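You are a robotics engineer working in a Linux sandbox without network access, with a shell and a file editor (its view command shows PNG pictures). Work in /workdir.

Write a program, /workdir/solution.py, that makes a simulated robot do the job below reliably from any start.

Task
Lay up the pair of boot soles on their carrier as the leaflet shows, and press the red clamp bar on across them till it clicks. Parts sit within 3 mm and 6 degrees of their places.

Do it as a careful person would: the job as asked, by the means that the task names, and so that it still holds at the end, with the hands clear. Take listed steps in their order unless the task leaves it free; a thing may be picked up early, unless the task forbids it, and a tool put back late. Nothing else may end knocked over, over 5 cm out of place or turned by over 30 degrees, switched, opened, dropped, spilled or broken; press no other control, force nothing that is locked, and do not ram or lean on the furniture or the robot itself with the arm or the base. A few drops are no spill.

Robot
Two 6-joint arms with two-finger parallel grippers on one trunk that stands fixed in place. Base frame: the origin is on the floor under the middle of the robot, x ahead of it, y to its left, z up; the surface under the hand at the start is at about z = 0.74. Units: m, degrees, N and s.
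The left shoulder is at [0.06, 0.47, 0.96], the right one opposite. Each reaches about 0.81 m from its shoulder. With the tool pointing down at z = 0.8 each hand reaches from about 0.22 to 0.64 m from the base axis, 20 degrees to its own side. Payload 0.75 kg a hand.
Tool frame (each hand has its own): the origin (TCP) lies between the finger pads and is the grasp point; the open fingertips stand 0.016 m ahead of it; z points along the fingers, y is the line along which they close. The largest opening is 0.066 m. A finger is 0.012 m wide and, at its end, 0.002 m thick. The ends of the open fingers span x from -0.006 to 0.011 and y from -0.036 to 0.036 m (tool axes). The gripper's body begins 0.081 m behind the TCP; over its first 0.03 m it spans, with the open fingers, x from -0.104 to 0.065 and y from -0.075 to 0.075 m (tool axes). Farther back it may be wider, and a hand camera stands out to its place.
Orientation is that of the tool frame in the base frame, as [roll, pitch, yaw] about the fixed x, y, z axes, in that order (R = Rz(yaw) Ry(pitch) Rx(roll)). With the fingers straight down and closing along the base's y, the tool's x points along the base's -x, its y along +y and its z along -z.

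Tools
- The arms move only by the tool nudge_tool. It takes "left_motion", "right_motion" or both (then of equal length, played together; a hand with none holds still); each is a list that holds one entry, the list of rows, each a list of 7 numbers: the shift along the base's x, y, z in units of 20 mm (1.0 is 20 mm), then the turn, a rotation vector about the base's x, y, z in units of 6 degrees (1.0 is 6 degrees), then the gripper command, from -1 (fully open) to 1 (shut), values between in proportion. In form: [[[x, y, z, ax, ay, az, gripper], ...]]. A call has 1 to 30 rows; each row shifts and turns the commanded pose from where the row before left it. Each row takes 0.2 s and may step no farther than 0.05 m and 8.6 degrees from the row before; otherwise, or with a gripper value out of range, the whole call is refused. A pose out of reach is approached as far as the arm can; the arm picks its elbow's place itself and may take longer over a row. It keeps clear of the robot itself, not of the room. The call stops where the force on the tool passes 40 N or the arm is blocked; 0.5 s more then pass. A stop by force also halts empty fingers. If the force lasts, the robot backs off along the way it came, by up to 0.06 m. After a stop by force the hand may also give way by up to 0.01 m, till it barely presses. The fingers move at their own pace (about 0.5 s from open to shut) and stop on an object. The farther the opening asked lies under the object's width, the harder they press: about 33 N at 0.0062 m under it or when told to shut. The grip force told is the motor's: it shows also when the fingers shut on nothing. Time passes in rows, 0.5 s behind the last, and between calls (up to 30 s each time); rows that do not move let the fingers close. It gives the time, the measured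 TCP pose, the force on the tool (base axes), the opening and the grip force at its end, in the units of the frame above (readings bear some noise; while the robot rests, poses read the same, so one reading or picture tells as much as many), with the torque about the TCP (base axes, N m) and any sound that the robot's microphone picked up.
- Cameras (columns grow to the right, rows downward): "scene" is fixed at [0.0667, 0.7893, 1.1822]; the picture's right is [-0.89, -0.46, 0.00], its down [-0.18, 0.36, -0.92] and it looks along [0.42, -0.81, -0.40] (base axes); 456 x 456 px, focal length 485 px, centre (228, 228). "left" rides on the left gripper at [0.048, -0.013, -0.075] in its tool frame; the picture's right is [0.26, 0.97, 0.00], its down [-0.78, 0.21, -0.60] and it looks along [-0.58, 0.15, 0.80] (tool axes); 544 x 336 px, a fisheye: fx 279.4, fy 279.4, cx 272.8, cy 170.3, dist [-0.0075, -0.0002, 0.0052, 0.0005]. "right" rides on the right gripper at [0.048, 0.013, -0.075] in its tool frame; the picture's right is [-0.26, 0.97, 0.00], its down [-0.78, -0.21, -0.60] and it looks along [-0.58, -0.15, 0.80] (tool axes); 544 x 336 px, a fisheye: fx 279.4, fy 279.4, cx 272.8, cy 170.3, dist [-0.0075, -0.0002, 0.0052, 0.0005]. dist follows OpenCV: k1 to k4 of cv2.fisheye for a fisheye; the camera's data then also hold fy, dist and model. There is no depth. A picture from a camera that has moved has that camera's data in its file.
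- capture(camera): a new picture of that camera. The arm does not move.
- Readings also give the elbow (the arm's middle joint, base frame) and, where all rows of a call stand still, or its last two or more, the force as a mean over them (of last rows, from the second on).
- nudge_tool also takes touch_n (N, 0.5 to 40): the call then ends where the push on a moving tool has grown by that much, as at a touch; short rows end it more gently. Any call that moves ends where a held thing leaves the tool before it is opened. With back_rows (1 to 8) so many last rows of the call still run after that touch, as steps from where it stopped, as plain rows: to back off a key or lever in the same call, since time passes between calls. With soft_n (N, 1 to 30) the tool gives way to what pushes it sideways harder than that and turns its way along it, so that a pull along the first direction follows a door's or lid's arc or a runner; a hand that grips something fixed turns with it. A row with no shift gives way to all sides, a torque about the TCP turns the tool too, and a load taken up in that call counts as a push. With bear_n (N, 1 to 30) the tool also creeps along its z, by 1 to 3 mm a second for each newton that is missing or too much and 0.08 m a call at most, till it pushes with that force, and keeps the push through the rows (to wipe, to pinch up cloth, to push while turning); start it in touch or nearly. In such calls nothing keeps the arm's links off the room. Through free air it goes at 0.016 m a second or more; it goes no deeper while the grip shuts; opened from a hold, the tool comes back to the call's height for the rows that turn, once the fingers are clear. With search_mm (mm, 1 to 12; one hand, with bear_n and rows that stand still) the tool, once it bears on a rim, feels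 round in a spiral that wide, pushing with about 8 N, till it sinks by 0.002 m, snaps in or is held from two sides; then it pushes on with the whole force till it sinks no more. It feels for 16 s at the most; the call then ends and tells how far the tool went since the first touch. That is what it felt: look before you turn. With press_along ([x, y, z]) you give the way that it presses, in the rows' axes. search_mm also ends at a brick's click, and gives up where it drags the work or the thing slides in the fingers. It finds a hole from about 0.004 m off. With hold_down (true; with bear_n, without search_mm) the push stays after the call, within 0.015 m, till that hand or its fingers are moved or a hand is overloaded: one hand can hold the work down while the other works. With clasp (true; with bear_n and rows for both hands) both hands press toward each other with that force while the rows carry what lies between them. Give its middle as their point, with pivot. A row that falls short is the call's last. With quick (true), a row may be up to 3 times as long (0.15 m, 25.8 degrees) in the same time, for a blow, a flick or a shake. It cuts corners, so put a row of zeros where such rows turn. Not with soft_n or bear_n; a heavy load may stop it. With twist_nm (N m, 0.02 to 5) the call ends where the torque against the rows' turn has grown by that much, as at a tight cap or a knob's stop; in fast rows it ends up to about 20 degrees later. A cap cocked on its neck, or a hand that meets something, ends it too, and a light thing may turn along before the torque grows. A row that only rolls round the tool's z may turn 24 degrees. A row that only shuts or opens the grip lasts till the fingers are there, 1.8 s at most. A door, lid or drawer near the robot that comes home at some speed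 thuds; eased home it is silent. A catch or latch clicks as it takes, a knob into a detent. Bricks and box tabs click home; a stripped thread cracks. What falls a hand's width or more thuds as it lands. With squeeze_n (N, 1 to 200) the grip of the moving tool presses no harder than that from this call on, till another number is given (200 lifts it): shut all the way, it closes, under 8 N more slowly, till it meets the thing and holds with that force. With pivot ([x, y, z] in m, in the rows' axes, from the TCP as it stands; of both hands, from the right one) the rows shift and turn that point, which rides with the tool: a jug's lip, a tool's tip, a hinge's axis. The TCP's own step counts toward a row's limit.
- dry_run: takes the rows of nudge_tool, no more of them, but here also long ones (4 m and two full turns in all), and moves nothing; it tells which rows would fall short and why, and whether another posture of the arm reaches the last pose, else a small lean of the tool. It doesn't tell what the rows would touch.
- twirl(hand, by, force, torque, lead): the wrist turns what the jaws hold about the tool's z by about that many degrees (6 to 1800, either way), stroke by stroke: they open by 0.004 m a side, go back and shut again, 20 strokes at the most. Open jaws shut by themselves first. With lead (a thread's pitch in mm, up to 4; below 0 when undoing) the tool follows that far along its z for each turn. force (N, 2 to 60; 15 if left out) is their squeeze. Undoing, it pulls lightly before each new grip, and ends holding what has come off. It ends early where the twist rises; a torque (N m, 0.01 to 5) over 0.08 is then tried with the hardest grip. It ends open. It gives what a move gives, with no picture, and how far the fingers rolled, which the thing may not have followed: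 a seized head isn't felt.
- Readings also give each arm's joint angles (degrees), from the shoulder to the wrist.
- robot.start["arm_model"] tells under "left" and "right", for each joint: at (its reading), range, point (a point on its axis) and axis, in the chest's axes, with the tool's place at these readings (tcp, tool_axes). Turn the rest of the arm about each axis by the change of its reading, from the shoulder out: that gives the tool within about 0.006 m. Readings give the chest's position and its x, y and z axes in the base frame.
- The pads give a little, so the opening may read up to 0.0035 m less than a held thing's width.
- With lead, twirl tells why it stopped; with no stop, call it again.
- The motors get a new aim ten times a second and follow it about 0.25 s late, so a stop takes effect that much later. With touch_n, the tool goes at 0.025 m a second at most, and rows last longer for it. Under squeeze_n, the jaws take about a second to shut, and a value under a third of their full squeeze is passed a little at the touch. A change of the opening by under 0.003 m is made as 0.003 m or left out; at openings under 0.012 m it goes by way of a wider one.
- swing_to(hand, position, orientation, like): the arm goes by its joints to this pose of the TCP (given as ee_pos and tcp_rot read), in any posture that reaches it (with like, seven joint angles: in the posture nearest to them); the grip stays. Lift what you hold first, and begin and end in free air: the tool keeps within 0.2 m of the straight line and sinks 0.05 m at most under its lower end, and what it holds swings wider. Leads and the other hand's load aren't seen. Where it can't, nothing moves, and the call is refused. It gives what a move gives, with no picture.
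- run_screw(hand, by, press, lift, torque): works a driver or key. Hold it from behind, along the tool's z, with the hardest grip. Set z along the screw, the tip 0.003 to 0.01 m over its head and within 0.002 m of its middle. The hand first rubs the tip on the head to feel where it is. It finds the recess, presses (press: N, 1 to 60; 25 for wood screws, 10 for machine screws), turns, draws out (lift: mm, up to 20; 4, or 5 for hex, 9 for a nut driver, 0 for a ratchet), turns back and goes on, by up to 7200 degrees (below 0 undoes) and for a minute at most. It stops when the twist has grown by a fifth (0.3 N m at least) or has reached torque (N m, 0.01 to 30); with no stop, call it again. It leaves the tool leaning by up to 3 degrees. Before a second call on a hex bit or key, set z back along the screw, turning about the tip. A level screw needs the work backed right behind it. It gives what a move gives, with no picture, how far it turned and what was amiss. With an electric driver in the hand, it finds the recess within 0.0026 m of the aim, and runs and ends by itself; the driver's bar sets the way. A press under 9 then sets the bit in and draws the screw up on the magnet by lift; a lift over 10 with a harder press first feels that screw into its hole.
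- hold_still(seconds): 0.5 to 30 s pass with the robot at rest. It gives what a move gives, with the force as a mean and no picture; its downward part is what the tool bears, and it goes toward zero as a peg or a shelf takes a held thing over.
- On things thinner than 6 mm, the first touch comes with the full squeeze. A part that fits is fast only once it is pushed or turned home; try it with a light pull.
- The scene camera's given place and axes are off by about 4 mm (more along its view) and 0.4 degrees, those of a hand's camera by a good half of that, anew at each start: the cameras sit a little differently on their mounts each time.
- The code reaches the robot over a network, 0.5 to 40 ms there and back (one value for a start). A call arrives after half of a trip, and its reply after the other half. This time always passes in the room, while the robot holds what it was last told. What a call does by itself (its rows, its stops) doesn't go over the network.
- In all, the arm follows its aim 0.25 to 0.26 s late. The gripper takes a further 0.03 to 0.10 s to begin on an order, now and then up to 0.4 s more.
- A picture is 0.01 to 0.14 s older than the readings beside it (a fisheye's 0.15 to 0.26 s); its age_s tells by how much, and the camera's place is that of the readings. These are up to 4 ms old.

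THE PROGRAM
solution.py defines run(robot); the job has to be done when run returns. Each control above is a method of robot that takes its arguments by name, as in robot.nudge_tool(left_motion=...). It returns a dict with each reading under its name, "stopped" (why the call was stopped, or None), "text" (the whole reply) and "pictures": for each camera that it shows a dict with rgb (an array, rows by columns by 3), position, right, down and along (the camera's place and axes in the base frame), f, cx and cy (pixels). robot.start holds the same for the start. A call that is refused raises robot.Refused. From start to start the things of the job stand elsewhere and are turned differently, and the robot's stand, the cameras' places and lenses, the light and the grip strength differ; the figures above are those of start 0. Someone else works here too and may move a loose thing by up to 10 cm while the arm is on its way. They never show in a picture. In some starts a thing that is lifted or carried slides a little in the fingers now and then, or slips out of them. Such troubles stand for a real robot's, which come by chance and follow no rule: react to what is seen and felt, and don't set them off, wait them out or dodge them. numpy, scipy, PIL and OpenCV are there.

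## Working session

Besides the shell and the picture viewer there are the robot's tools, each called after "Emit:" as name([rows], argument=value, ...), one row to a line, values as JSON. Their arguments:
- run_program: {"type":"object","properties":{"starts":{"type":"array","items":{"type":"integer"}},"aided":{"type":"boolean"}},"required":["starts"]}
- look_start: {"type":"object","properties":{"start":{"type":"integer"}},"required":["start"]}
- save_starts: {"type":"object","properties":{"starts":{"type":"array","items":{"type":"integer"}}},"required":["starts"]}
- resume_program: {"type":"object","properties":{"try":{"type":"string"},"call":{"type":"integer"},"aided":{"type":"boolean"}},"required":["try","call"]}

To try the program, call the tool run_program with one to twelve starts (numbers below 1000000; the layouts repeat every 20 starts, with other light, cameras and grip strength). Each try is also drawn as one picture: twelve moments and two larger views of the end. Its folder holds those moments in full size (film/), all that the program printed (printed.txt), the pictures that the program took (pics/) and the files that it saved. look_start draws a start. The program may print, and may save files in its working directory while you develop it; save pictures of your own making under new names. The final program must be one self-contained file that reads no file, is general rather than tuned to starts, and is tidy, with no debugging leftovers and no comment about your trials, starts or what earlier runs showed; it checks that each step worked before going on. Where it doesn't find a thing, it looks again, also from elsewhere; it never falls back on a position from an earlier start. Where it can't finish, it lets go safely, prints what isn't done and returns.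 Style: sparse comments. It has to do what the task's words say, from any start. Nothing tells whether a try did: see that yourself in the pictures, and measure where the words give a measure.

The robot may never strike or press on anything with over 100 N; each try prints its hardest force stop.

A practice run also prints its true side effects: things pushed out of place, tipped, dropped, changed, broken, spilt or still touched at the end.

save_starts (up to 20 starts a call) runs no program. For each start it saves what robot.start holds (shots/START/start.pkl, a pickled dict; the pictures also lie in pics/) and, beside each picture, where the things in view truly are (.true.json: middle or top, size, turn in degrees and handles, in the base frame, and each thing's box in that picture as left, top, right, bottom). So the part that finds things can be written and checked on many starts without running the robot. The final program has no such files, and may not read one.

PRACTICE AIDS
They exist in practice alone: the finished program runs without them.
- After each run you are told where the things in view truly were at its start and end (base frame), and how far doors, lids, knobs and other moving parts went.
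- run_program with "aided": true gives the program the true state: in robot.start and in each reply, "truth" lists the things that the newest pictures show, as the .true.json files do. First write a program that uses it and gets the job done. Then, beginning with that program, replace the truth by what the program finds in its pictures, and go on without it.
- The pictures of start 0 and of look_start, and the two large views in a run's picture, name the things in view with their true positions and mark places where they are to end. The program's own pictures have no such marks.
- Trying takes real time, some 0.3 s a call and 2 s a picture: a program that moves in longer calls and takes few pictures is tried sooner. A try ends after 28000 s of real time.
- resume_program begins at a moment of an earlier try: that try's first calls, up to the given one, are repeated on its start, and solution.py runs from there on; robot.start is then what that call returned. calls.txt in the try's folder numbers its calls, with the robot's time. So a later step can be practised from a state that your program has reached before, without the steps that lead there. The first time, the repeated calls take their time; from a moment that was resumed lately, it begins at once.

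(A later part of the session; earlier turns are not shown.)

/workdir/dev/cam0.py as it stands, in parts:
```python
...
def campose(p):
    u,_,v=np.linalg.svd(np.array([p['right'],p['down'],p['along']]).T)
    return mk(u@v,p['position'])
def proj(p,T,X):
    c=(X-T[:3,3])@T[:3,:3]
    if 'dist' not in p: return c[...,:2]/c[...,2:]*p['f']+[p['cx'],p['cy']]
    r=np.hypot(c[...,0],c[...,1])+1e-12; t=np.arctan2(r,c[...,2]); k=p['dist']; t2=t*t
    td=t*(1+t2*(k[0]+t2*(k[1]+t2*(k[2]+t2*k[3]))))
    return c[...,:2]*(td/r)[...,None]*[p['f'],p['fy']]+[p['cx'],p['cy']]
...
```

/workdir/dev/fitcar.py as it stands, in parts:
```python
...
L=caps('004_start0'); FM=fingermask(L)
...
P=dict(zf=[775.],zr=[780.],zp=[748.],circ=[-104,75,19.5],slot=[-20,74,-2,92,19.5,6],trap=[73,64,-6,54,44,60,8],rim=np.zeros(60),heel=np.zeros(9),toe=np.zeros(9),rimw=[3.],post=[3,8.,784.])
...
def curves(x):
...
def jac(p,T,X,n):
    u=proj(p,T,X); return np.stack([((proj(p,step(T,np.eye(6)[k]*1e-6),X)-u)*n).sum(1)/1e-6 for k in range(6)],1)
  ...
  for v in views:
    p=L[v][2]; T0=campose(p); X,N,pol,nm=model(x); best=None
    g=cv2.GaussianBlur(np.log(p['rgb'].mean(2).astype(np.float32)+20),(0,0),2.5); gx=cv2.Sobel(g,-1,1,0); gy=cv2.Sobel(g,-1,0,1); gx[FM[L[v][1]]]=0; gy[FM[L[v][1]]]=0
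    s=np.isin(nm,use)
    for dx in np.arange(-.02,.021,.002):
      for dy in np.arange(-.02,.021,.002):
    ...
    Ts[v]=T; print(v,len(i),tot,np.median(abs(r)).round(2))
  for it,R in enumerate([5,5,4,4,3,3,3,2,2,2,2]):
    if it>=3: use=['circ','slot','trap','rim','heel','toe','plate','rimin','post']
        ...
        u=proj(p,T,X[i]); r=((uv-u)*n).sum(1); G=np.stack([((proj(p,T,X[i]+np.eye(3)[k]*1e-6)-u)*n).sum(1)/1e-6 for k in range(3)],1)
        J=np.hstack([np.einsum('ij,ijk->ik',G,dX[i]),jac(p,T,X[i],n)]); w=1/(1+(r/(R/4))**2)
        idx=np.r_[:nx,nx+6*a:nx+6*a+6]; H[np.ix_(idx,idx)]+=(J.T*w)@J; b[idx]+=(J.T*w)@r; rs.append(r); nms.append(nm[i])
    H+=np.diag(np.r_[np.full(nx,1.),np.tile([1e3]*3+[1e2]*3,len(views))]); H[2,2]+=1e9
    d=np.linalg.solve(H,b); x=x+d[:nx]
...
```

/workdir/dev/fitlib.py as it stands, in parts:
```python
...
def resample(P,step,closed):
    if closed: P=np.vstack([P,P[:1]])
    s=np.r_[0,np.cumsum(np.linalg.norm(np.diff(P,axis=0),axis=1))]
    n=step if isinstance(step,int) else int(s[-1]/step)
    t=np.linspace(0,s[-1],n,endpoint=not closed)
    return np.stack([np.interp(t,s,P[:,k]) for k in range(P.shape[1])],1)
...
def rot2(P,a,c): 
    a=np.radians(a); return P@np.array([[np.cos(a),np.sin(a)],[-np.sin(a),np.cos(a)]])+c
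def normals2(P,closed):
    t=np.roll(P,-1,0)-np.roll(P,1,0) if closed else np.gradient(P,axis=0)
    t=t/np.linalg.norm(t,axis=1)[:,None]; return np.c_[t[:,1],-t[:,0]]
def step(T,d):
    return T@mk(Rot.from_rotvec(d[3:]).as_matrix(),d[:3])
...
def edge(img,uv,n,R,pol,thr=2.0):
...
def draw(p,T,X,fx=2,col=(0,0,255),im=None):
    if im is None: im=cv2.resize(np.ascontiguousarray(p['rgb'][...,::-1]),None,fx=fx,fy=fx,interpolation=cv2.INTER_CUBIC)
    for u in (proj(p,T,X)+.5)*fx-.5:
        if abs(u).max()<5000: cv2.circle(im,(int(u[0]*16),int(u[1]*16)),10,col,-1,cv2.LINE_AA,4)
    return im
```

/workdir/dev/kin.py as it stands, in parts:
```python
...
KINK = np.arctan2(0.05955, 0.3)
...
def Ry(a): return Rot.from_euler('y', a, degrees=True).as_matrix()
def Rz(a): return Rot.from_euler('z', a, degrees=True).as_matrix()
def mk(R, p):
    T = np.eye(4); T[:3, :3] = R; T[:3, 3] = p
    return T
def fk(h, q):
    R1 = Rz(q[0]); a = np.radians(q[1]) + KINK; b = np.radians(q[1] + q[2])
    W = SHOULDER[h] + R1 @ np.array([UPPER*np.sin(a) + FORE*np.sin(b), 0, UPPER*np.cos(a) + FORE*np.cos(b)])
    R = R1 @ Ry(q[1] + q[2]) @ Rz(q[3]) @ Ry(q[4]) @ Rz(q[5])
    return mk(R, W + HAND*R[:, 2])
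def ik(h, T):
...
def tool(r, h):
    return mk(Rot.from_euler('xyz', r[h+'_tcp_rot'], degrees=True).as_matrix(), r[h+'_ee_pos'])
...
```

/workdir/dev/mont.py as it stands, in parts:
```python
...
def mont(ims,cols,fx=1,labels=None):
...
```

View /workdir/v/a.png

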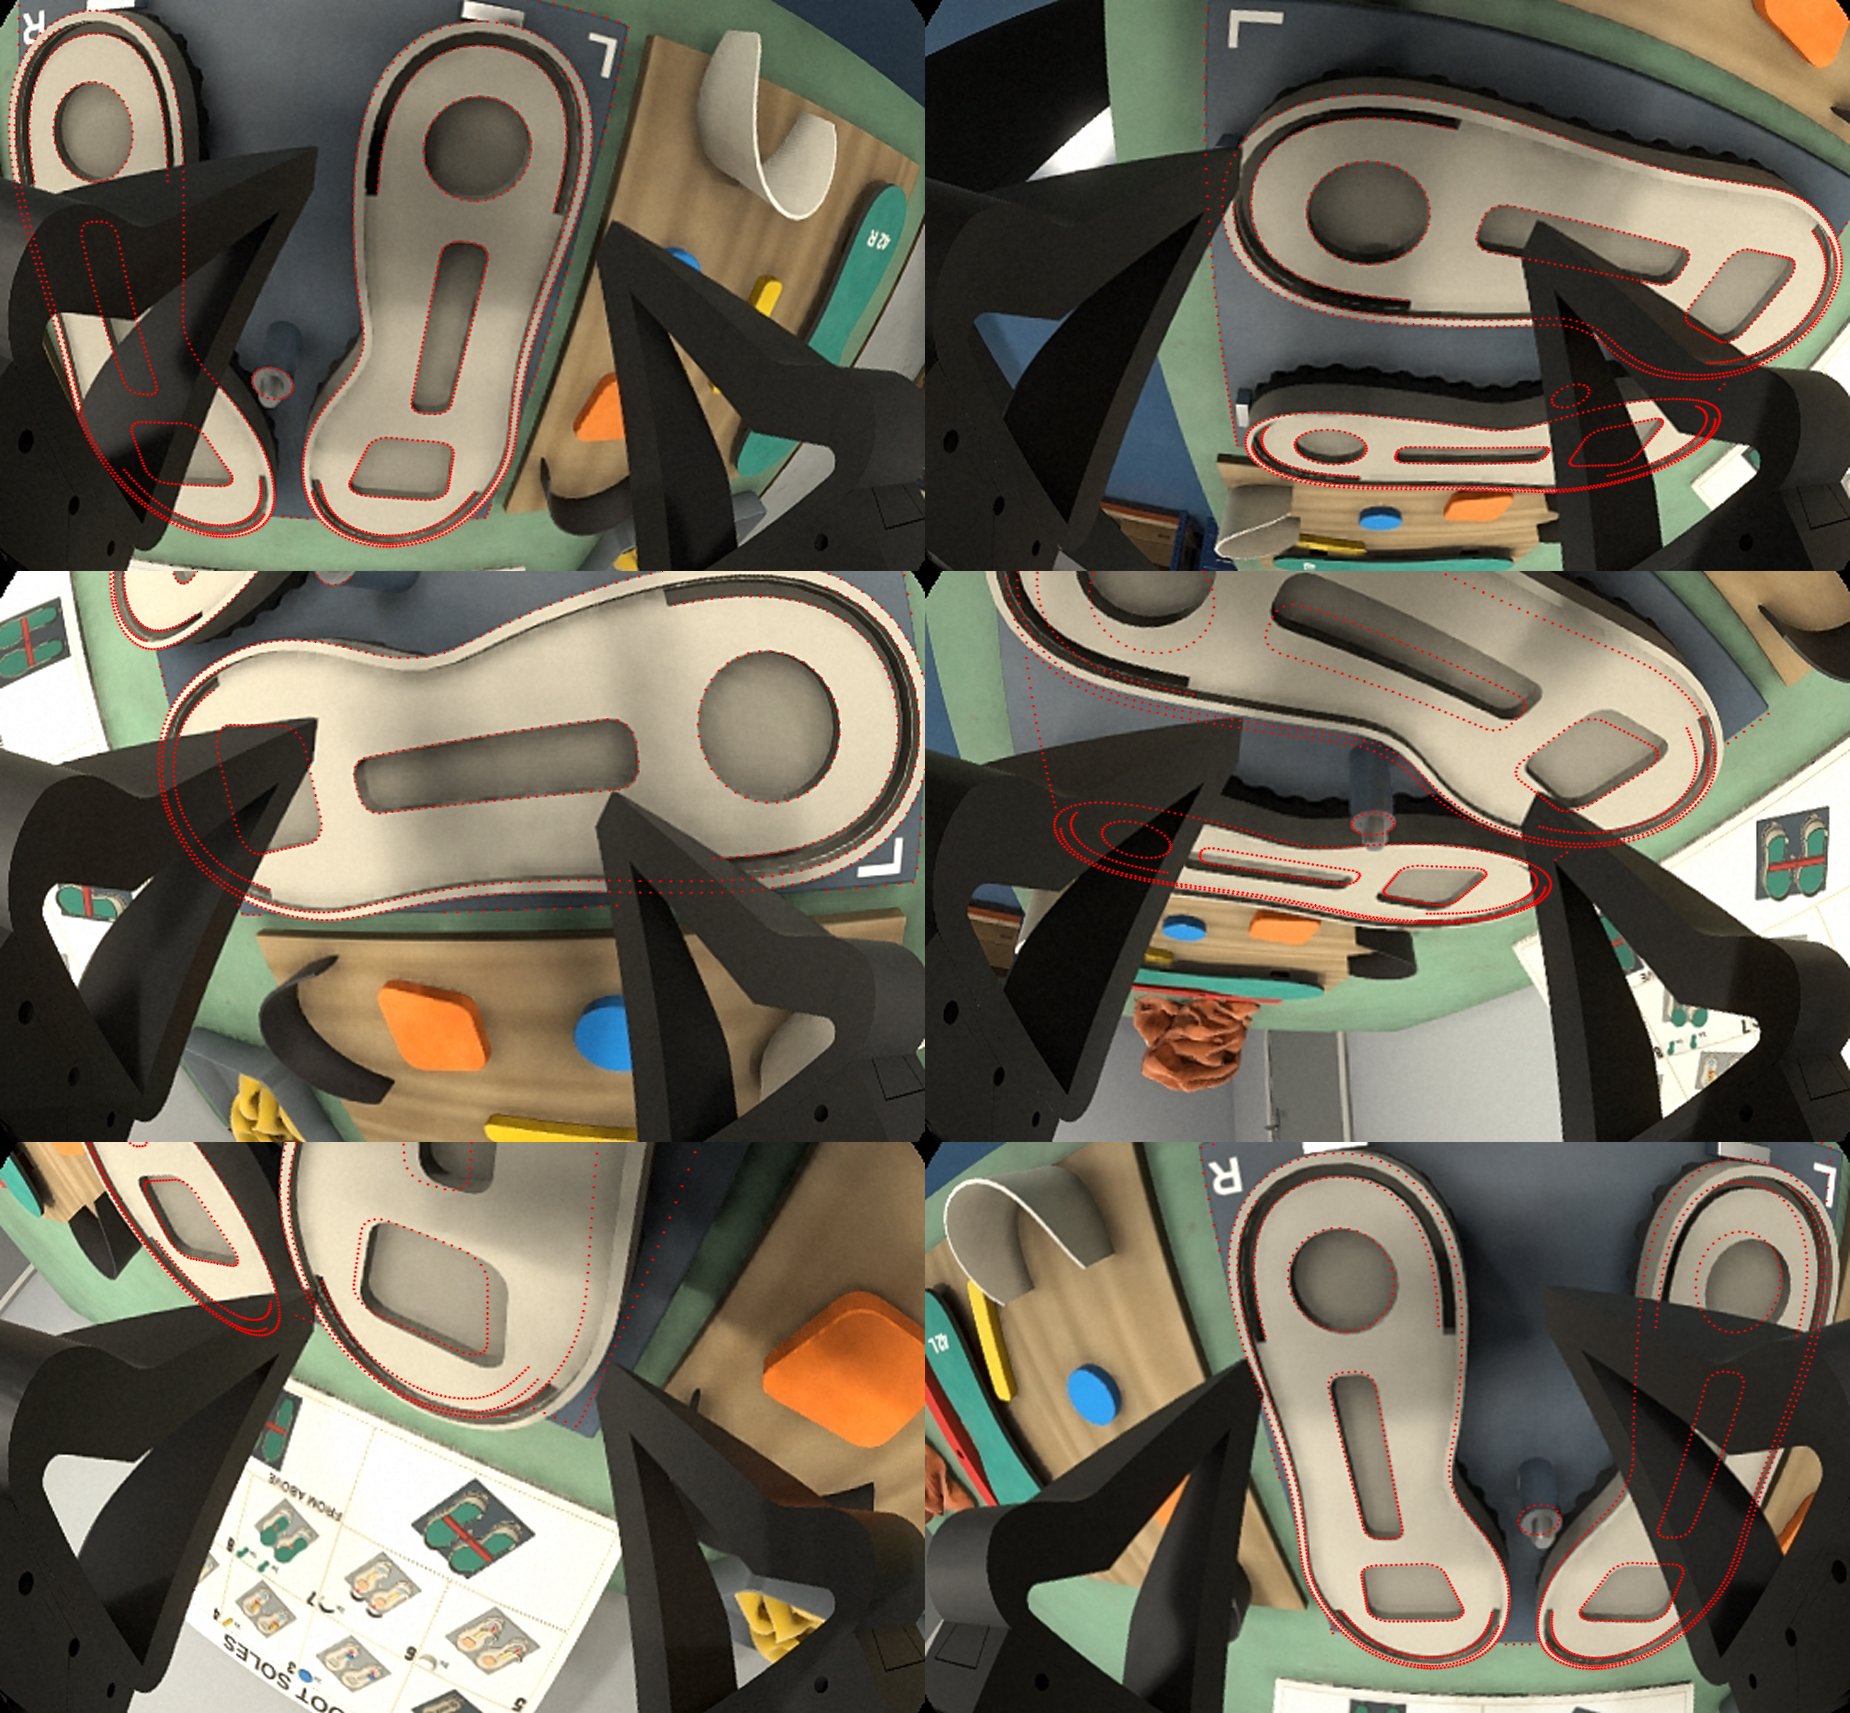

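```bash
cd /workdir && python3 - <<'EOF'
s=open('dev/fitcar.py').read()
s=s.replace("  Ts={}\n","  Ts={}; x=pickle.load(open('dev/car.pkl','rb'))[0]\n")
s=s.replace("T0=campose(p); X,N","T0=campose(p); e=([.004,.0035,-.001],[1.2,1.25,.2]) if L[v][1]=='left' else ([0,.002,-.004],[-1.65,-3.6,3]); T0=mk(Rot.from_rotvec(e[1],degrees=True).as_matrix()@T0[:3,:3],T0[:3,3]+e[0]); X,N")
s=s.replace("np.arange(-.02,.021,.002)","np.arange(-.008,.0081,.002)")
s=s.replace("[5,5,4,4,3,3,3,2,2,2,2]","[3,3,3,3,3,3,3,2,2,2,2,2,2,1.5,1.5,1.5,1.5]").replace("np.full(nx,1.)","np.full(nx,.05)")
open('dev/fitcar.py','w').write(s)
EOF
time python3 dev/fitcar.py | tail -48
```

```text
5 {'circ': 0.09, 'slot': 0.09, 'trap': 0.09, 'rim': 0.1, 'heel': 0.11, 'toe': 0.1, 'plate': 0.17, 'rimin': 0.11, 'post': 0.16}
6 {'circ': 0.09, 'slot': 0.09, 'trap': 0.09, 'rim': 0.1, 'heel': 0.11, 'toe': 0.1, 'plate': 0.14, 'rimin': 0.11, 'post': 0.15}
7 {'circ': 0.09, 'slot': 0.09, 'trap': 0.09, 'rim': 0.1, 'heel': 0.11, 'toe': 0.1, 'plate': 0.13, 'rimin': 0.11, 'post': 0.14}
8 {'circ': 0.09, 'slot': 0.09, 'trap': 0.09, 'rim': 0.1, 'heel': 0.11, 'toe': 0.1, 'plate': 0.13, 'rimin': 0.11, 'post': 0.14}
9 {'circ': 0.09, 'slot': 0.09, 'trap': 0.09, 'rim': 0.1, 'heel': 0.11, 'toe': 0.1, 'plate': 0.13, 'rimin': 0.11, 'post': 0.14}
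10 {'circ': 0.09, 'slot': 0.09, 'trap': 0.09, 'rim': 0.1, 'heel': 0.11, 'toe': 0.1, 'plate': 0.13, 'rimin': 0.11, 'post': 0.14}
11 {'circ': 0.09, 'slot': 0.09, 'trap': 0.09, 'rim': 0.1, 'heel': 0.11, 'toe': 0.1, 'plate': 0.13, 'rimin': 0.11, 'post': 0.14}
12 {'circ': 0.09, 'slot': 0.09, 'trap': 0.09, 'rim': 0.1, 'heel': 0.11, 'toe': 0.1, 'plate': 0.13, 'rimin': 0.11, 'post': 0.14}
13 {'circ': 0.09, 'slot': 0.09, 'trap': 0.09, 'rim': 0.1, 'heel': 0.11, 'toe': 0.1, 'plate': 0.13, 'rimin': 0.11, 'post': 0.13}
14 {'circ': 0.09, 'slot': 0.09, 'trap': 0.09, 'rim': 0.1, 'heel': 0.11, 'toe': 0.1, 'plate': 0.13, 'rimin': 0.11, 'post': 0.14}
15 {'circ': 0.09, 'slot': 0.09, 'trap': 0.09, 'rim': 0.1, 'heel': 0.11, 'toe': 0.1, 'plate': 0.13, 'rimin': 0.11, 'post': 0.14}
16 {'circ': 0.09, 'slot': 0.09, 'trap': 0.09, 'rim': 0.1, 'heel': 0.11, 'toe': 0.1, 'plate': 0.13, 'rimin': 0.11, 'post': 0.14}
zf [775.35]
zr [779.34]
zp [748.]
circ [-103.99   73.96   19.5 ]
slot [-22.06  74.38  -2.31  91.13  19.23   6.82]
trap [69.29 64.26 -7.   53.1  43.1  61.44 11.05]
rim [ 0.83  1.59  2.63  3.04  2.72  2.05  1.55  1.37  1.66  2.08  2.21  1.72  1.3   0.42  0.13  1.43  2.5   2.77  2.36  1.73  0.91  0.4   0.25  0.39  0.58  0.46 -0.29 -1.72
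 -3.71 -6.1  -7.08 -6.09 -4.63 -3.45 -2.63 -2.28 -2.22 -2.19 -2.12 -1.89 -1.5  -1.08 -0.92 -0.97 -0.71 -0.46 -0.47 -0.75 -1.06 -1.44 -1.63 -1.58 -1.31 -0.8  -0.12  0.77
  1.75  2.44  2.42  1.56]
heel [-1.32 -0.36  1.41  1.66 -0.55  1.62  2.13  1.24  0.81]
toe [-0.48  0.1  -1.29 -4.22 -6.48 -5.18 -2.88 -2.   -2.81]
rimw [3.57]
post [ -0.09   9.08 784.8 ]
0 [4.3 3.7 0.1] [1.12 1.12 0.17]
1 [ 4.8  4.6 -0.5] [1.43 1.24 0.24]
2 [4.6 4.5 0.1] [1.21 1.05 0.21]
3 [5.  3.6 1. ] [1.35 1.09 0.14]
4 [4.9 2.7 0.7] [1.28 1.16 0.16]
5 [ 4.3  4.8 -1.5] [1.36 1.22 0.16]
6 [ 4.1  1.6 -0.1] [1.04 1.16 0.15]
7 [ 2.3  2.  -4. ] [0.78 1.64 0.1 ]
8 [ 2.3  2.9 -4.5] [1.03 1.53 0.11]
9 [ 3.3  1.8 -1. ] [0.98 1.34 0.1 ]
10 [4.2 2.6 0.1] [1.11 1.31 0.14]
11 [ 4.1  3.8 -0.5] [1.19 1.31 0.25]
12 [ 3.8  3.4 -3.9] [1.3  1.37 0.25]
13 [ 4.   3.2 -1.4] [1.12 1.31 0.24]
14 [ 3.3  2.2 -1.5] [0.8  1.48 0.14]
15 [ 3.2  2.3 -1.3] [0.88 1.47 0.18]
16 [ 3.2  2.9 -2.2] [1.1  1.67 0.21]
18 [ 4.2  2.7 -0.1] [1.04 1.47 0.18]
39 [ 1.7  2.1 -3.6] [-1.71 -3.47  3.05]
40 [-2.3  1.  -4.5] [-1.66 -3.78  3.01]
41 [-2.5  1.8 -4.5] [-1.35 -3.22  3.43]
42 [-4.1  1.6 -5. ] [-2.   -3.39  4.01]
43 [-5.8  4.5 -4.3] [-2.34 -3.16  4.77]
real	0m15.598s
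user	0m24.400s
sys	0m0.143s
```

```bash
cd /workdir && cat > dev/t.py <<'EOF'
__name__='x'
exec(open('/workdir/dev/fitcar.py').read())
x,Ts=pickle.load(open('dev/car.pkl','rb')); p,C=curves(x)
print('heel',C['heel'][0][::4].round(1).tolist(),C['heel'][0][-1]); print('toe',C['toe'][0][::4].round(1).tolist(),C['toe'][0][-1])
def crop(v,X,h=70,fx=3.4):
    p=L[v][2]; T0=campose(p); e=([.004,.0035,-.001],[1.2,1.25,.2]) if L[v][1]=='left' else ([0,.002,-.004],[-1.65,-3.6,3]); T=mk(Rot.from_rotvec(e[1],degrees=True).as_matrix()@T0[:3,:3],T0[:3,3]+e[0])
    u=proj(p,T,np.array(X)); im=cv2.getRectSubPix(np.ascontiguousarray(p['rgb'][...,::-1]),(2*h,2*h),(float(round(u[0])),float(round(u[1]))))
    im=(255*(im/255.)**.7).astype(np.uint8)
    return cv2.resize(im,(460,460),interpolation=cv2.INTER_CUBIC)
ims=[crop(v,[.35,.213,.775],80) for v in [3,33,34,36]]+[crop(v,[.613,.208,.766],90) for v in [12,19,20,21]]+[crop(44,[.6,-.06,.775],130),crop(47,[.617,-.225,.766],110),crop(14,[.488,0,.78],35),crop(49,[.485,-.462,.756],40)]
ims+=[crop(24,[.5,.07,.775],110),crop(17,[.59,.06,.775],120),crop(3,[.38,.075,.775],85),crop(6,[.38,.075,.775],85)]
cv2.imwrite('v/a.png',mont(ims,4))
EOF
python3 dev/t.py
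```

```text
heel [[-85.0, 107.7], [-94.7, 107.8], [-104.6, 107.3], [-114.5, 105.7], [-124.0, 102.2], [-132.5, 96.4], [-138.6, 87.7], [-141.2, 77.9], [-141.0, 68.4], [-137.7, 58.5], [-131.1, 50.3], [-122.2, 44.8], [-112.4, 41.8], [-102.2, 40.4], [-92.2, 40.1]] [-84.9708  40.1932]
toe [[83.9, 17.5], [94.5, 18.6], [105.2, 20.9], [115.6, 24.8], [124.8, 30.5], [132.2, 37.8], [137.5, 46.6], [140.2, 55.4], [140.2, 63.4], [137.8, 72.3], [133.0, 81.2], [126.3, 89.1], [118.0, 95.6], [108.6, 100.8], [98.6, 104.9]] [ 90.9667 107.3818]
```

View /workdir/v/a.png

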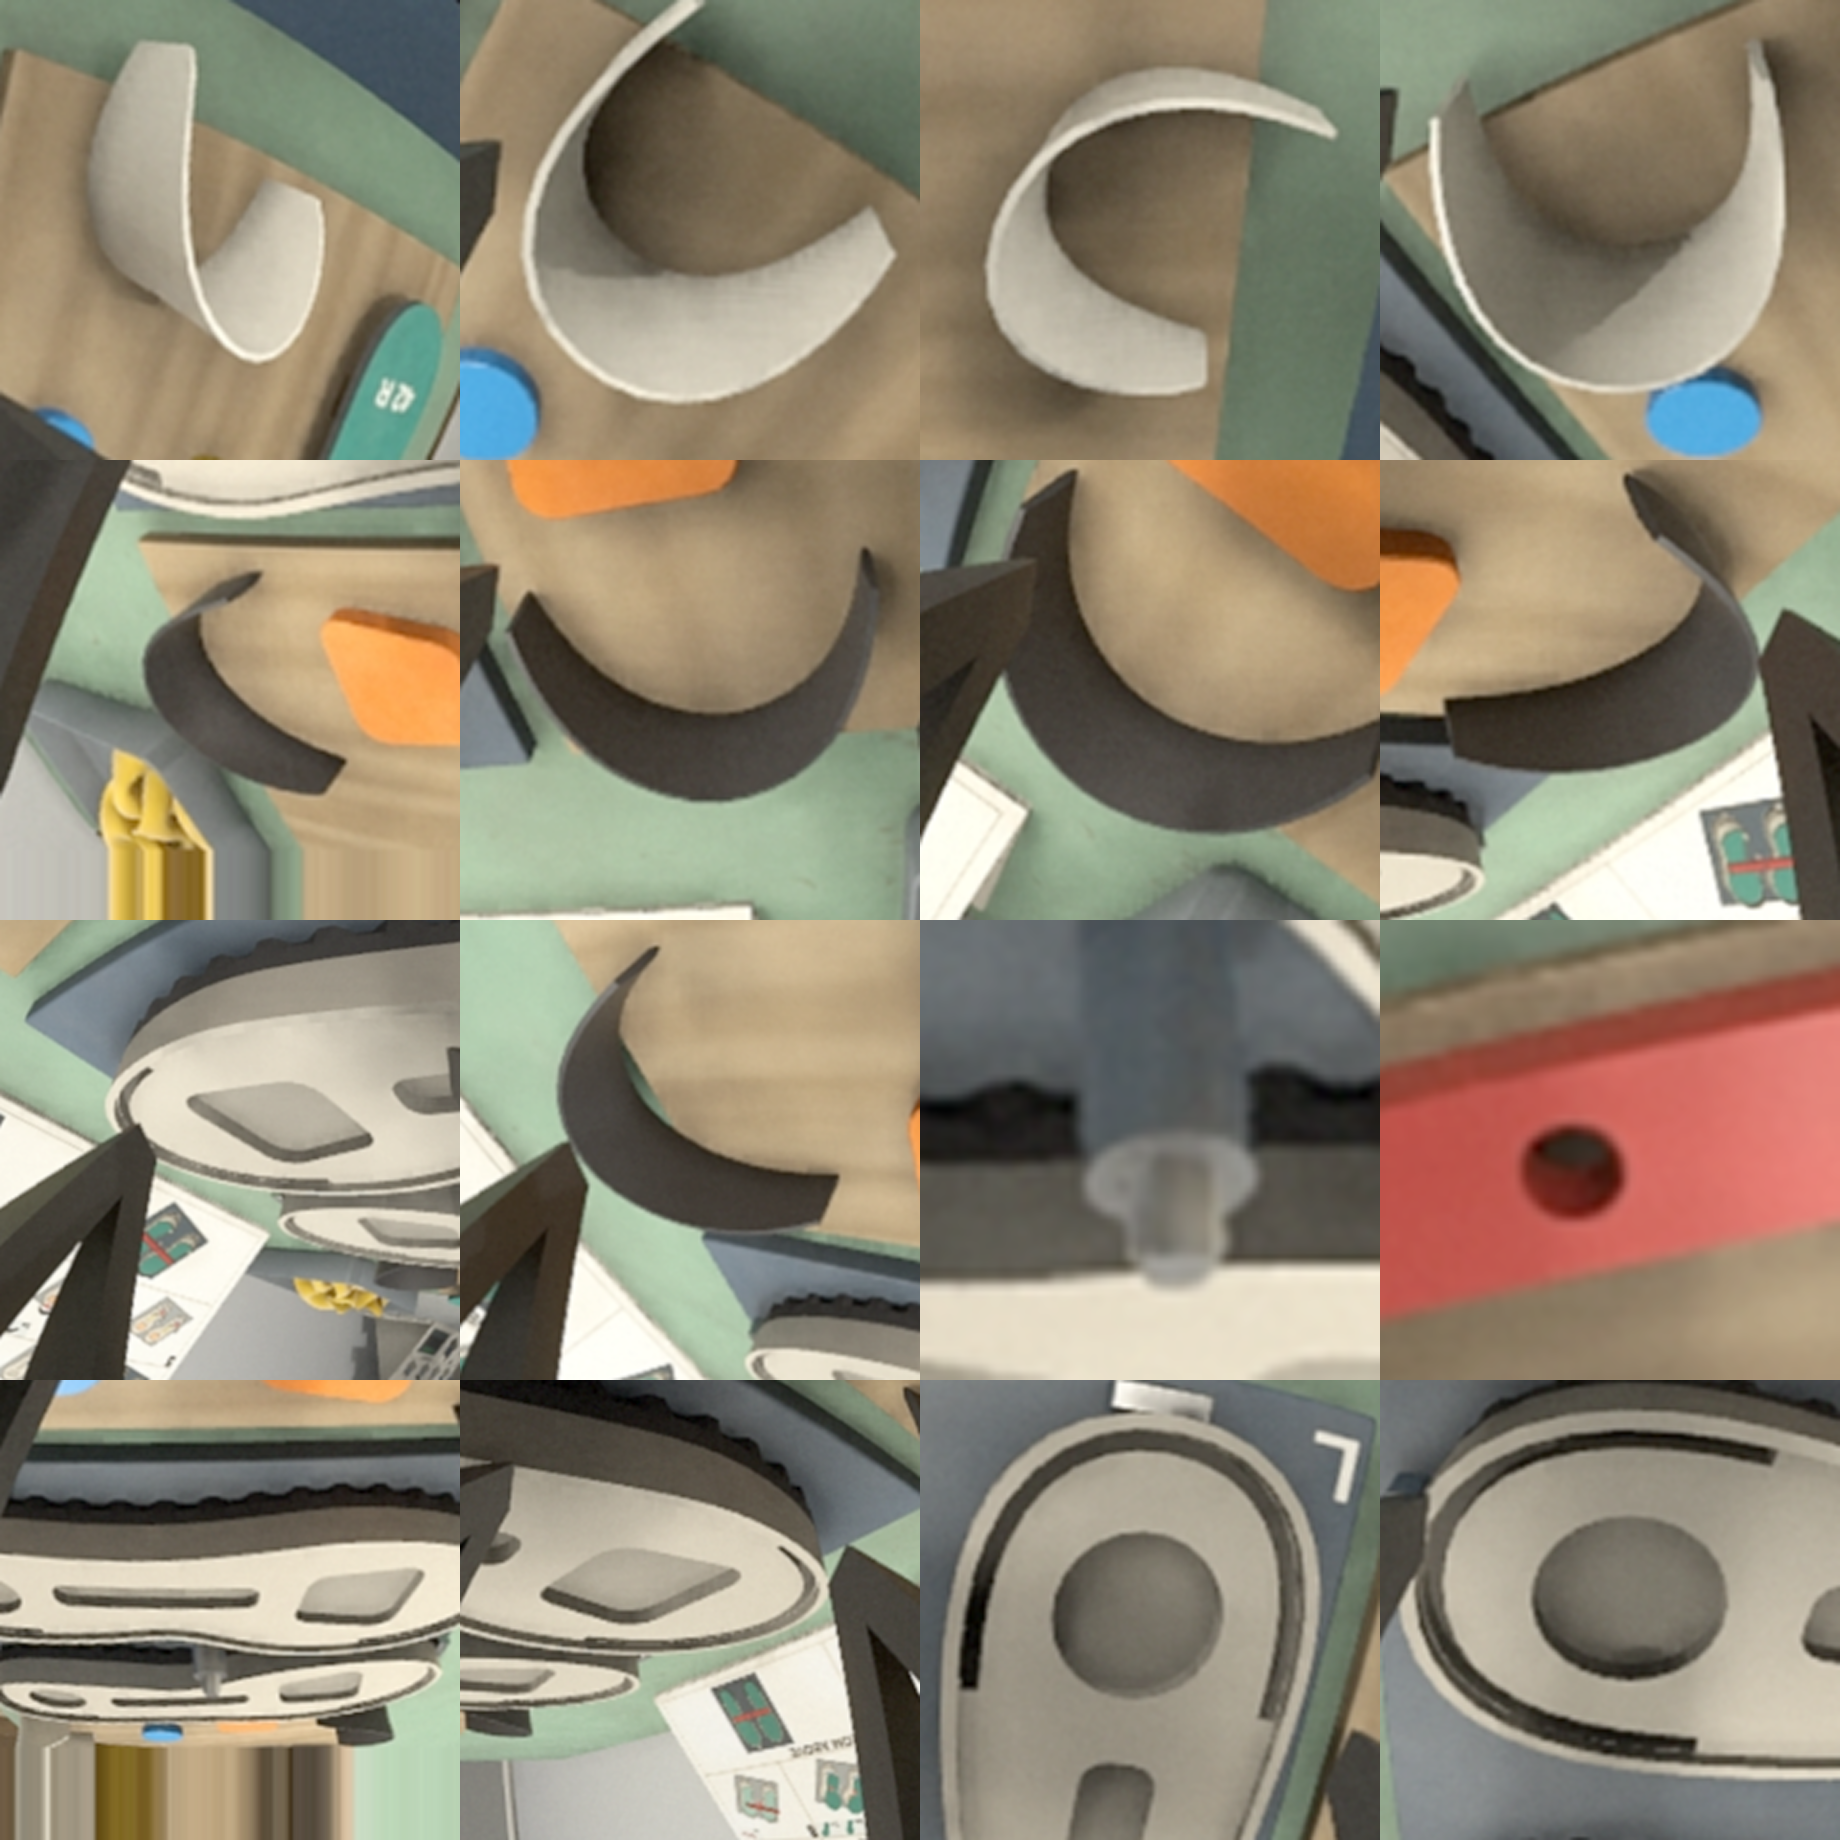

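```bash
cd /workdir && cat > dev/t.py <<'EOF'
__name__='x'
exec(open('/workdir/dev/fitcar.py').read())
from scipy.optimize import least_squares
x,Ts=pickle.load(open('dev/car.pkl','rb')); p,C=curves(x)
def MOUNT(h):
    s=1 if h=='left' else -1
    return mk(Rz(-15*s)@Ry(-36.6)@Rz(90)@np.diag([1,1,1]),[0.048,-0.0128*s,-0.075])
print(MOUNT('left'))
for h in ['left']:
    V=[v for v in Ts if L[v][1]==h]
    M=np.mean([np.linalg.inv(tool(L[v][3],h))@campose(L[v][2]) for v in V],0); print(M)
    Q=[ik(h,campose(L[v][2])@np.linalg.inv(M)) for v in V]
    def res(z,flex):
        out=[]
        for v,q in zip(V,Q):
            a=np.radians(q[1])+KINK; b=np.radians(q[1]+q[2]); T=fk(h,q); c=np.hypot(*T[:2,2])*np.sign(T[:2,2]@[np.cos(np.radians(q[0])),np.sin(np.radians(q[0]))])
            t3=c*.1; t2=np.sin(b)*.35+t3; t1=np.sin(a)*.55+t2
            T=step(fk(h,q+z[:6]+flex*np.array([0,t1*z[12],t2*z[13],0,t3*z[14]*3,0]))@M,np.r_[z[6:9]/1000,np.radians(z[9:12])])
            out.append(np.r_[(Ts[v][:3,3]-T[:3,3])*1000,Rot.from_matrix(Ts[v][:3,:3]@T[:3,:3].T).as_rotvec(degrees=True)])
        return np.array(out)
    for flex in (0,1):
        s=least_squares(lambda z:np.r_[(res(z,flex)/[.5,.5,.5,.1,.1,.1]).ravel(),z/[2,2,2,2,2,2,2,2,2,.3,.3,.3,2,2,2]],np.zeros(15))
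        print(s.x.round(2)); print(res(s.x,flex).std(0))
    print(res(s.x,1).round(2))
# pocket depth
for name in ['circ','slot','trap']:
  out=[]
  for d in np.arange(3,12,.5):
    sc=[]
    for v in [3,6,9,14,15,16,10,11]:
        Q=C[name][0]; N=normals2(Q,True); X=np.c_[Q,np.full(len(Q),p['zf'][0]-d)]/1000+[.488,0,0]; c=Ts[v][:3,3]
        k=(((c-X)[:,:2]*N).sum(1)/(c[2]-X[:,2])<-.5)&(((c-X)[:,:2]*N).sum(1)/(c[2]-X[:,2])>-1.5)
        g=L[v][2]['rgb'].mean(2); f=lambda Y:map_coordinates(g,proj(L[v][2],Ts[v],Y)[:,::-1].T,order=1)
        if k.any(): sc+=list(f(X[k]-[0,0,.0004])-f(X[k]+[0,0,.0004]))
    out.append((d.item(),np.mean(sc).round(1).item()))
  print(name,out)
EOF
python3 dev/t.py
```

```text
[[ 0.2588 -0.7755 -0.5759  0.048 ]
 [ 0.9659  0.2078  0.1543 -0.0128]
 [ 0.     -0.5962  0.8028 -0.075 ]
 [ 0.      0.      0.      1.    ]]
[[ 0.2574 -0.7756 -0.5763  0.048 ]
 [ 0.9663  0.2066  0.1534 -0.0126]
 [ 0.0001 -0.5964  0.8027 -0.0745]
 [ 0.      0.      0.      1.    ]]
[ 0.53  0.79 -1.12 -0.3   2.08  0.42  0.27  1.45  0.52 -0.09  0.06  0.05  0.    0.    0.  ]
[0.6118 0.7185 0.5311 0.1212 0.1676 0.1032]
[ 0.52  1.48 -1.31 -0.3   2.03  0.42  0.31  1.41  0.49 -0.07  0.08  0.06 -0.95  0.55  0.54]
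[0.5579 0.751  0.267  0.1507 0.1396 0.1028]
[[ 0.32  1.28 -0.46 -0.02 -0.17  0.07]
 [ 0.55  1.16  0.07  0.04  0.04  0.05]
 [ 0.69  0.17 -0.03  0.01 -0.18  0.13]
 [ 0.81 -0.28  0.29  0.24 -0.13  0.02]
 [ 0.66  0.7   0.22  0.17 -0.03 -0.01]
 [ 0.24  1.04  0.38 -0.01 -0.01 -0.13]
 [ 0.83  0.55  0.25 -0.03 -0.07 -0.05]
 [ 0.32  0.4  -0.4  -0.33  0.22 -0.07]
 [-0.03  0.78 -0.36 -0.19  0.13 -0.12]
 [ 0.91  0.45  0.08 -0.02  0.04 -0.09]
 [ 0.48 -0.44 -0.11  0.07  0.04 -0.05]
 [ 0.2  -0.56  0.07  0.04  0.01  0.03]
 [-0.57 -0.76  0.13 -0.11  0.1  -0.23]
 [-0.39 -0.22 -0.11 -0.19  0.15 -0.1 ]
 [-0.1   0.13 -0.58 -0.31  0.23 -0.06]
 [-0.51 -1.1   0.06 -0.23  0.13 -0.16]
 [-1.18 -1.36  0.22 -0.18  0.38 -0.3 ]
 [ 0.58 -0.38  0.05  0.    0.08 -0.06]]
circ [(3.0, 0.1), (3.5, -0.3), (4.0, -0.2), (4.5, 0.7), (5.0, 3.8), (5.5, 7.8), (6.0, 8.4), (6.5, 4.6), (7.0, 1.6), (7.5, 1.1), (8.0, 0.8), (8.5, 0.8), (9.0, 0.9), (9.5, 1.1), (10.0, 1.4), (10.5, 1.7), (11.0, 1.7), (11.5, 0.4)]
slot [(3.0, -0.2), (3.5, -0.6), (4.0, -0.3), (4.5, 1.7), (5.0, 6.4), (5.5, 12.0), (6.0, 13.2), (6.5, 9.0), (7.0, 4.2), (7.5, 1.7), (8.0, 1.2), (8.5, 1.2), (9.0, 1.2), (9.5, 1.1), (10.0, 1.5), (10.5, 2.1), (11.0, 1.9), (11.5, 1.9)]
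trap [(3.0, 0.2), (3.5, -0.4), (4.0, 0.4), (4.5, 3.6), (5.0, 9.5), (5.5, 15.8), (6.0, 18.4), (6.5, 13.6), (7.0, 6.8), (7.5, 3.0), (8.0, 2.1), (8.5, 2.0), (9.0, 2.0), (9.5, 2.1), (10.0, 2.2), (10.5, 2.3), (11.0, 2.4), (11.5, 2.5)]
```

```bash
cd /workdir && cat > dev/fitpart.py <<'EOF'
import sys
__name__='x'
exec(open('/workdir/dev/fitcar.py').read())
from scipy.optimize import least_squares
xc,Ts=pickle.load(open('dev/car.pkl','rb')); pc,CC=curves(xc)
def MOUNT(h):
    s=1 if h=='left' else -1
    return mk(Rz(-15*s)@Ry(-36.6)@Rz(90),[0.048,-0.0128*s,-0.075])
def calib(h):
    V=[v for v in Ts if L[v][1]==h]; M=MOUNT(h)
    def pred(z,v): return step(fk(h,ik(h,campose(L[v][2])@np.linalg.inv(M))+z[:6])@M,np.r_[z[6:9]/1000,np.radians(z[9:12])])
    def res(z): return np.array([np.r_[(Ts[v][:3,3]-T[:3,3])*1000,Rot.from_matrix(Ts[v][:3,:3]@T[:3,:3].T).as_rotvec(degrees=True)] for v in V for T in [pred(z,v)]])
    s=least_squares(lambda z:np.r_[(res(z)/[.5,.5,.5,.1,.1,.1]).ravel(),z/[2,2,2,2,2,2,2,2,2,.3,.3,.3]],np.zeros(12))
    return lambda v:pred(s.x,v)
CAL={h:calib(h) for h in ['left','right']}
def unit(v): return v/np.linalg.norm(v,axis=-1,keepdims=True)
class Solid:
    def __init__(s,V,closed,rows=6):
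        # V[i,j]: stations i, section corners j ; closed prism: j=(bottom,top); wall: (outer bottom, outer top, inner top, inner bottom)
        s.V=V; n,m=V.shape[:2]; X=[];Tn=[];A=[];B=[]
        t=unit(np.roll(V,-1,0)-np.roll(V,1,0) if closed else np.gradient(V,axis=0))
        e=np.roll(V,-1,1)-V
        if closed:
            side=unit(np.cross(t[:,0],e[:,0])); up=np.tile([0,0,1.],(n,1))
            X+=[V[:,0],V[:,1]];Tn+=[t[:,0],t[:,1]];A+=[side,side];B+=[-up,up]; walls=[(0,side)]
            s.faces=[V[:,0],V[:,1]]+[np.array([V[i-1,0],V[i,0],V[i,1],V[i-1,1]]) for i in range(n)]
        else:
            F=unit(np.cross(t,e))
            for j in range(4): X.append(V[:,j]);Tn.append(t[:,j]);A.append(F[:,j]);B.append(F[:,j-1])
            walls=[(0,F[:,0]),(2,F[:,2])]
            s.faces=[np.array([V[i-1,j-1],V[i,j-1],V[i,j],V[i-1,j]]) for i in range(1,n) for j in range(4)]
        for j,F in walls:
            a=F+np.roll(F,1,0); b=F+np.roll(F,-1,0)
            if not closed: a[0]=-t[0,0]; b[-1]=t[-1,0]
            for k in (np.arange(rows)+.5)/rows: X.append(V[:,j]+e[:,j]*k);Tn.append(unit(e[:,j]));A.append(unit(a));B.append(unit(b))
        s.X,s.T,s.A,s.B=map(np.vstack,(X,Tn,A,B))
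    def mask(s,p,T):
        m=np.zeros((336*2,544*2),np.uint8)
        for f in s.faces: cv2.fillPoly(m,[((proj(p,T,f)*2+.5)*16).astype(np.int32)],1,8,4)
        return m
    def sil(s,p,T,fm):
        c=T[:3,3]-s.X; i=np.where((s.A*c).sum(1)*(s.B*c).sum(1)<0)[0]
        uv=proj(p,T,s.X[i]); o=np.cross(s.T[i],c[i]); o=unit(o)*np.sign((o*(s.A[i]+s.B[i])).sum(1))[:,None]
        t=unit(proj(p,T,s.X[i]+s.T[i]*1e-5)-uv); n=np.c_[t[:,1],-t[:,0]]; n*=np.sign((n*(proj(p,T,s.X[i]+o*1e-5)-uv)).sum(1))[:,None]
        ok=(uv>5).all(1)&(uv<[538,330]).all(1); m=s.mask(p,T); u=((uv+n*1.5)*2+.5).round().astype(int).clip(0,[1087,671]); ok&=m[u[:,1],u[:,0]]==0
        u=uv.round().astype(int).clip(0,[543,335]); ok&=~fm[u[:,1],u[:,0]]
        return i[ok],uv[ok],n[ok]
def prism(Q,h,ch=0):
    return Solid(np.stack([np.c_[Q,np.zeros(len(Q))],np.c_[Q-normals2(Q,True)*ch,np.full(len(Q),h)]],1)/1000,True,2)
def wall(curve,z):
    off,t,fl,cut=z[:4]; n=41; u=np.linspace(-1,1,n)
    s=np.r_[0,np.cumsum(np.linalg.norm(np.diff(curve,axis=0),axis=1))]; ss=np.linspace(cut,s[-1]-cut,n)
    cs=CubicSpline(s,curve); Q=cs(ss); d=unit(cs(ss,1)); N=np.c_[d[:,1],-d[:,0]]
    h=CubicSpline([-1,-.75,-.5,-.25,0,.25,.5,.75,1],np.r_[z[4:9][::-1],z[5:9]])(u)
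    Q=Q+N*(off+z[9]*u**2+z[10]*u**4)[:,None]
    f=lambda o,hh:np.c_[Q+N*(o+fl*hh/100)[:,None],hh]
    return Solid(np.stack([f(t,0*h),f(t,h),f(0,h),f(0,0*h)],1)/1000,False)
def fitshape(make,z,sig,obs,Rs=[8,6,4,4,3,3,2,2,2,1.5,1.5],name='a',show=None):
    z=np.array(z,float); z0=z.copy(); sig=np.array(sig,float); nx=len(z)
    objs=[o for o,_ in obs]; V=[(k,v) for k,(o,vs) in enumerate(obs) for v in vs]
    C={v:(Ts[v] if v in Ts else CAL[L[v][1]](v)) for _,v in V}; D=np.zeros((len(V),6)); O=np.zeros((len(objs),3))
    def rel(k,a,v,O,D): return step(np.linalg.inv(objs[k]@mk(Rz(O[k,2]),[O[k,0]/1000,O[k,1]/1000,0]))@C[v],D[a])
    for it,R in enumerate(Rs):
        S=make(z); dX=np.stack([(make(z+np.eye(nx)[k]*1e-3).X-S.X)/1e-3 for k in range(nx)],-1)
        N=nx+O.size+D.size; H=np.zeros((N,N)); b=np.zeros(N); rs=[]
        for a,(k,v) in enumerate(V):
            p=L[v][2]; T=rel(k,a,v,O,D); i,uv,n=S.sil(p,T,FM[L[v][1]]); r,ok,g=edge(p['rgb'].astype(np.float32),uv,n,R,None,4); i,uv,n,r=i[ok],uv[ok],n[ok],r[ok]
            X=S.X[i]; G=np.stack([((proj(p,T,X+np.eye(3)[j]*1e-6)-uv)*n).sum(1)/1e-6 for j in range(3)],1)
            JO=np.stack([((proj(p,rel(k,a,v,O+np.eye(3)[j]*1e-3,D),X)-uv)*n).sum(1)/1e-3 for j in range(3)],1)
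            J=np.hstack([np.einsum('ij,ijk->ik',G,dX[i]),JO,jac(p,T,X,n)]); w=1/(1+(r/(R/4))**2)/(R/3)**2
            idx=np.r_[:nx,nx+3*k:nx+3*k+3,nx+O.size+6*a:nx+O.size+6*a+6]; H[np.ix_(idx,idx)]+=(J.T*w)@J; b[idx]+=(J.T*w)@r; rs.append(r)
        W=np.r_[1/sig**2,np.full(O.size,.1),np.concatenate([np.array([1/.0008**2]*3+[1/.003**2]*3)*(100 if v in Ts else 1) for _,v in V])]
        d=np.linalg.solve(H+np.diag(W),b-W*np.r_[z-z0,O.ravel(),D.ravel()]); z+=d[:nx]; O+=d[nx:nx+O.size].reshape(O.shape); D+=d[nx+O.size:].reshape(D.shape)
    print(name,z.round(2).tolist(),'O',O.round(2).tolist(),'res',[np.median(abs(r)).round(2).item() for r in rs]); S=make(z); print(' size',(np.ptp(S.V.reshape(-1,3),axis=0)*1000).round(1),(S.V.reshape(-1,3).min(0)*1000).round(1))
    ims=[]
    for a,(k,v) in enumerate(V):
        p=L[v][2]; T=rel(k,a,v,O,D); i,uv,n=S.sil(p,T,FM[L[v][1]]); im=draw(p,T,S.X[i],3); c=(uv.min(0)+uv.max(0))*1.5; w=int(np.ptp(uv,axis=0).max()*3+30)
        ims.append(cv2.resize(cv2.getRectSubPix(im,(w,w),tuple(map(float,c))),(380,380),interpolation=cv2.INTER_AREA))
    return z,ims
def sym(Q):
    Q=resample(Q,61,False); ch=Q[-1]-Q[0]; a=np.degrees(np.arctan2(ch[1],ch[0]))-90; c=(Q[0]+Q[-1])/2; P=rot2(Q-c,-a,0)
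    M=P[::-1]*[1,-1]; print('asym',abs(P-M).max(),'yaw',a,'origin',c); return (P+M)/2
heelc=sym(CC['heel'][0]); toec=sym(CC['toe'][0])
def at(x,y,yaw,z=.749,back=0): return mk(Rz(yaw+90),[x,y,z])@mk(np.eye(3),[-back,0,0])
if 'wall' in sys.argv:
    print(heelc[::6].round(2).tolist(),toec[::6].round(2).tolist())
    z,a=fitshape(lambda z:wall(heelc,z),[.6,2.2,9,.6,52,48,40,30,20,0,0],[1,1,10,3,5,5,5,5,8,.5,.5],[(at(.35,.213,71+180,back=.032),[1,2,3,32,33,34,35,36,37,38]),(at(.334,-.235,-85+180,back=.032),[52,53])],name='heel')
    z,b=fitshape(lambda z:wall(toec,z),[.6,2.2,9,.6,34,32,28,23,18,0,0],[1,1,10,3,5,5,5,5,8,.5,.5],[(at(.613,.208,-90,back=.03),[0,12,15,18,19,20,21,23]),(at(.617,-.225,-69,back=.03),[39,45,46,47])],name='toe')
    cv2.imwrite('v/a.png',mont(a[2:]+b[1:-1],5))
EOF
time python3 dev/fitpart.py wall
```

```text
asym 0.08220096477702654 yaw -179.9488824215229 origin [-85.0009  73.9376]
asym 1.5671976295439798 yaw -4.473364946409916 origin [87.4498 62.4281]
[[0.0, -33.74], [14.98, -33.73], [29.8, -31.62], [43.46, -25.66], [53.2, -14.5], [56.43, 0.0], [53.2, 14.5], [43.46, 25.66], [29.8, 31.62], [14.98, 33.73], [0.0, 33.74]] [[-0.0, -45.09], [14.71, -41.59], [28.68, -35.8], [40.82, -26.85], [49.56, -14.57], [53.19, 0.0], [49.56, 14.57], [40.82, 26.85], [28.68, 35.8], [14.71, 41.59], [-0.0, 45.09]]
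heel [0.86, 2.35, 7.62, 0.38, 50.51, 48.46, 42.55, 34.43, 22.3, -0.1, -0.33] O [[-0.1, -1.03, 0.47], [-0.25, 0.67, 0.33]] res [0.12, 0.11, 0.15, 0.12, 0.13, 0.15, 0.2, 0.42, 0.14, 0.19, 0.3, 0.17]
 size [63.2 78.4 50.5] [  0.2 -39.2   0. ]
toe [0.87, 2.26, 4.9, -0.15, 33.05, 32.12, 29.15, 24.95, 17.32, -0.01, -0.22] O [[-0.81, -0.35, 0.16], [-0.55, 1.54, 0.15]] res [0.08, 0.45, 0.3, 0.17, 0.1, 0.14, 0.25, 0.13, 0.14, 0.15, 0.22, 0.47]
 size [58.  97.6 33.1] [ -0.  -48.8   0. ]
real	0m3.147s
user	0m3.151s
sys	0m0.172s
```

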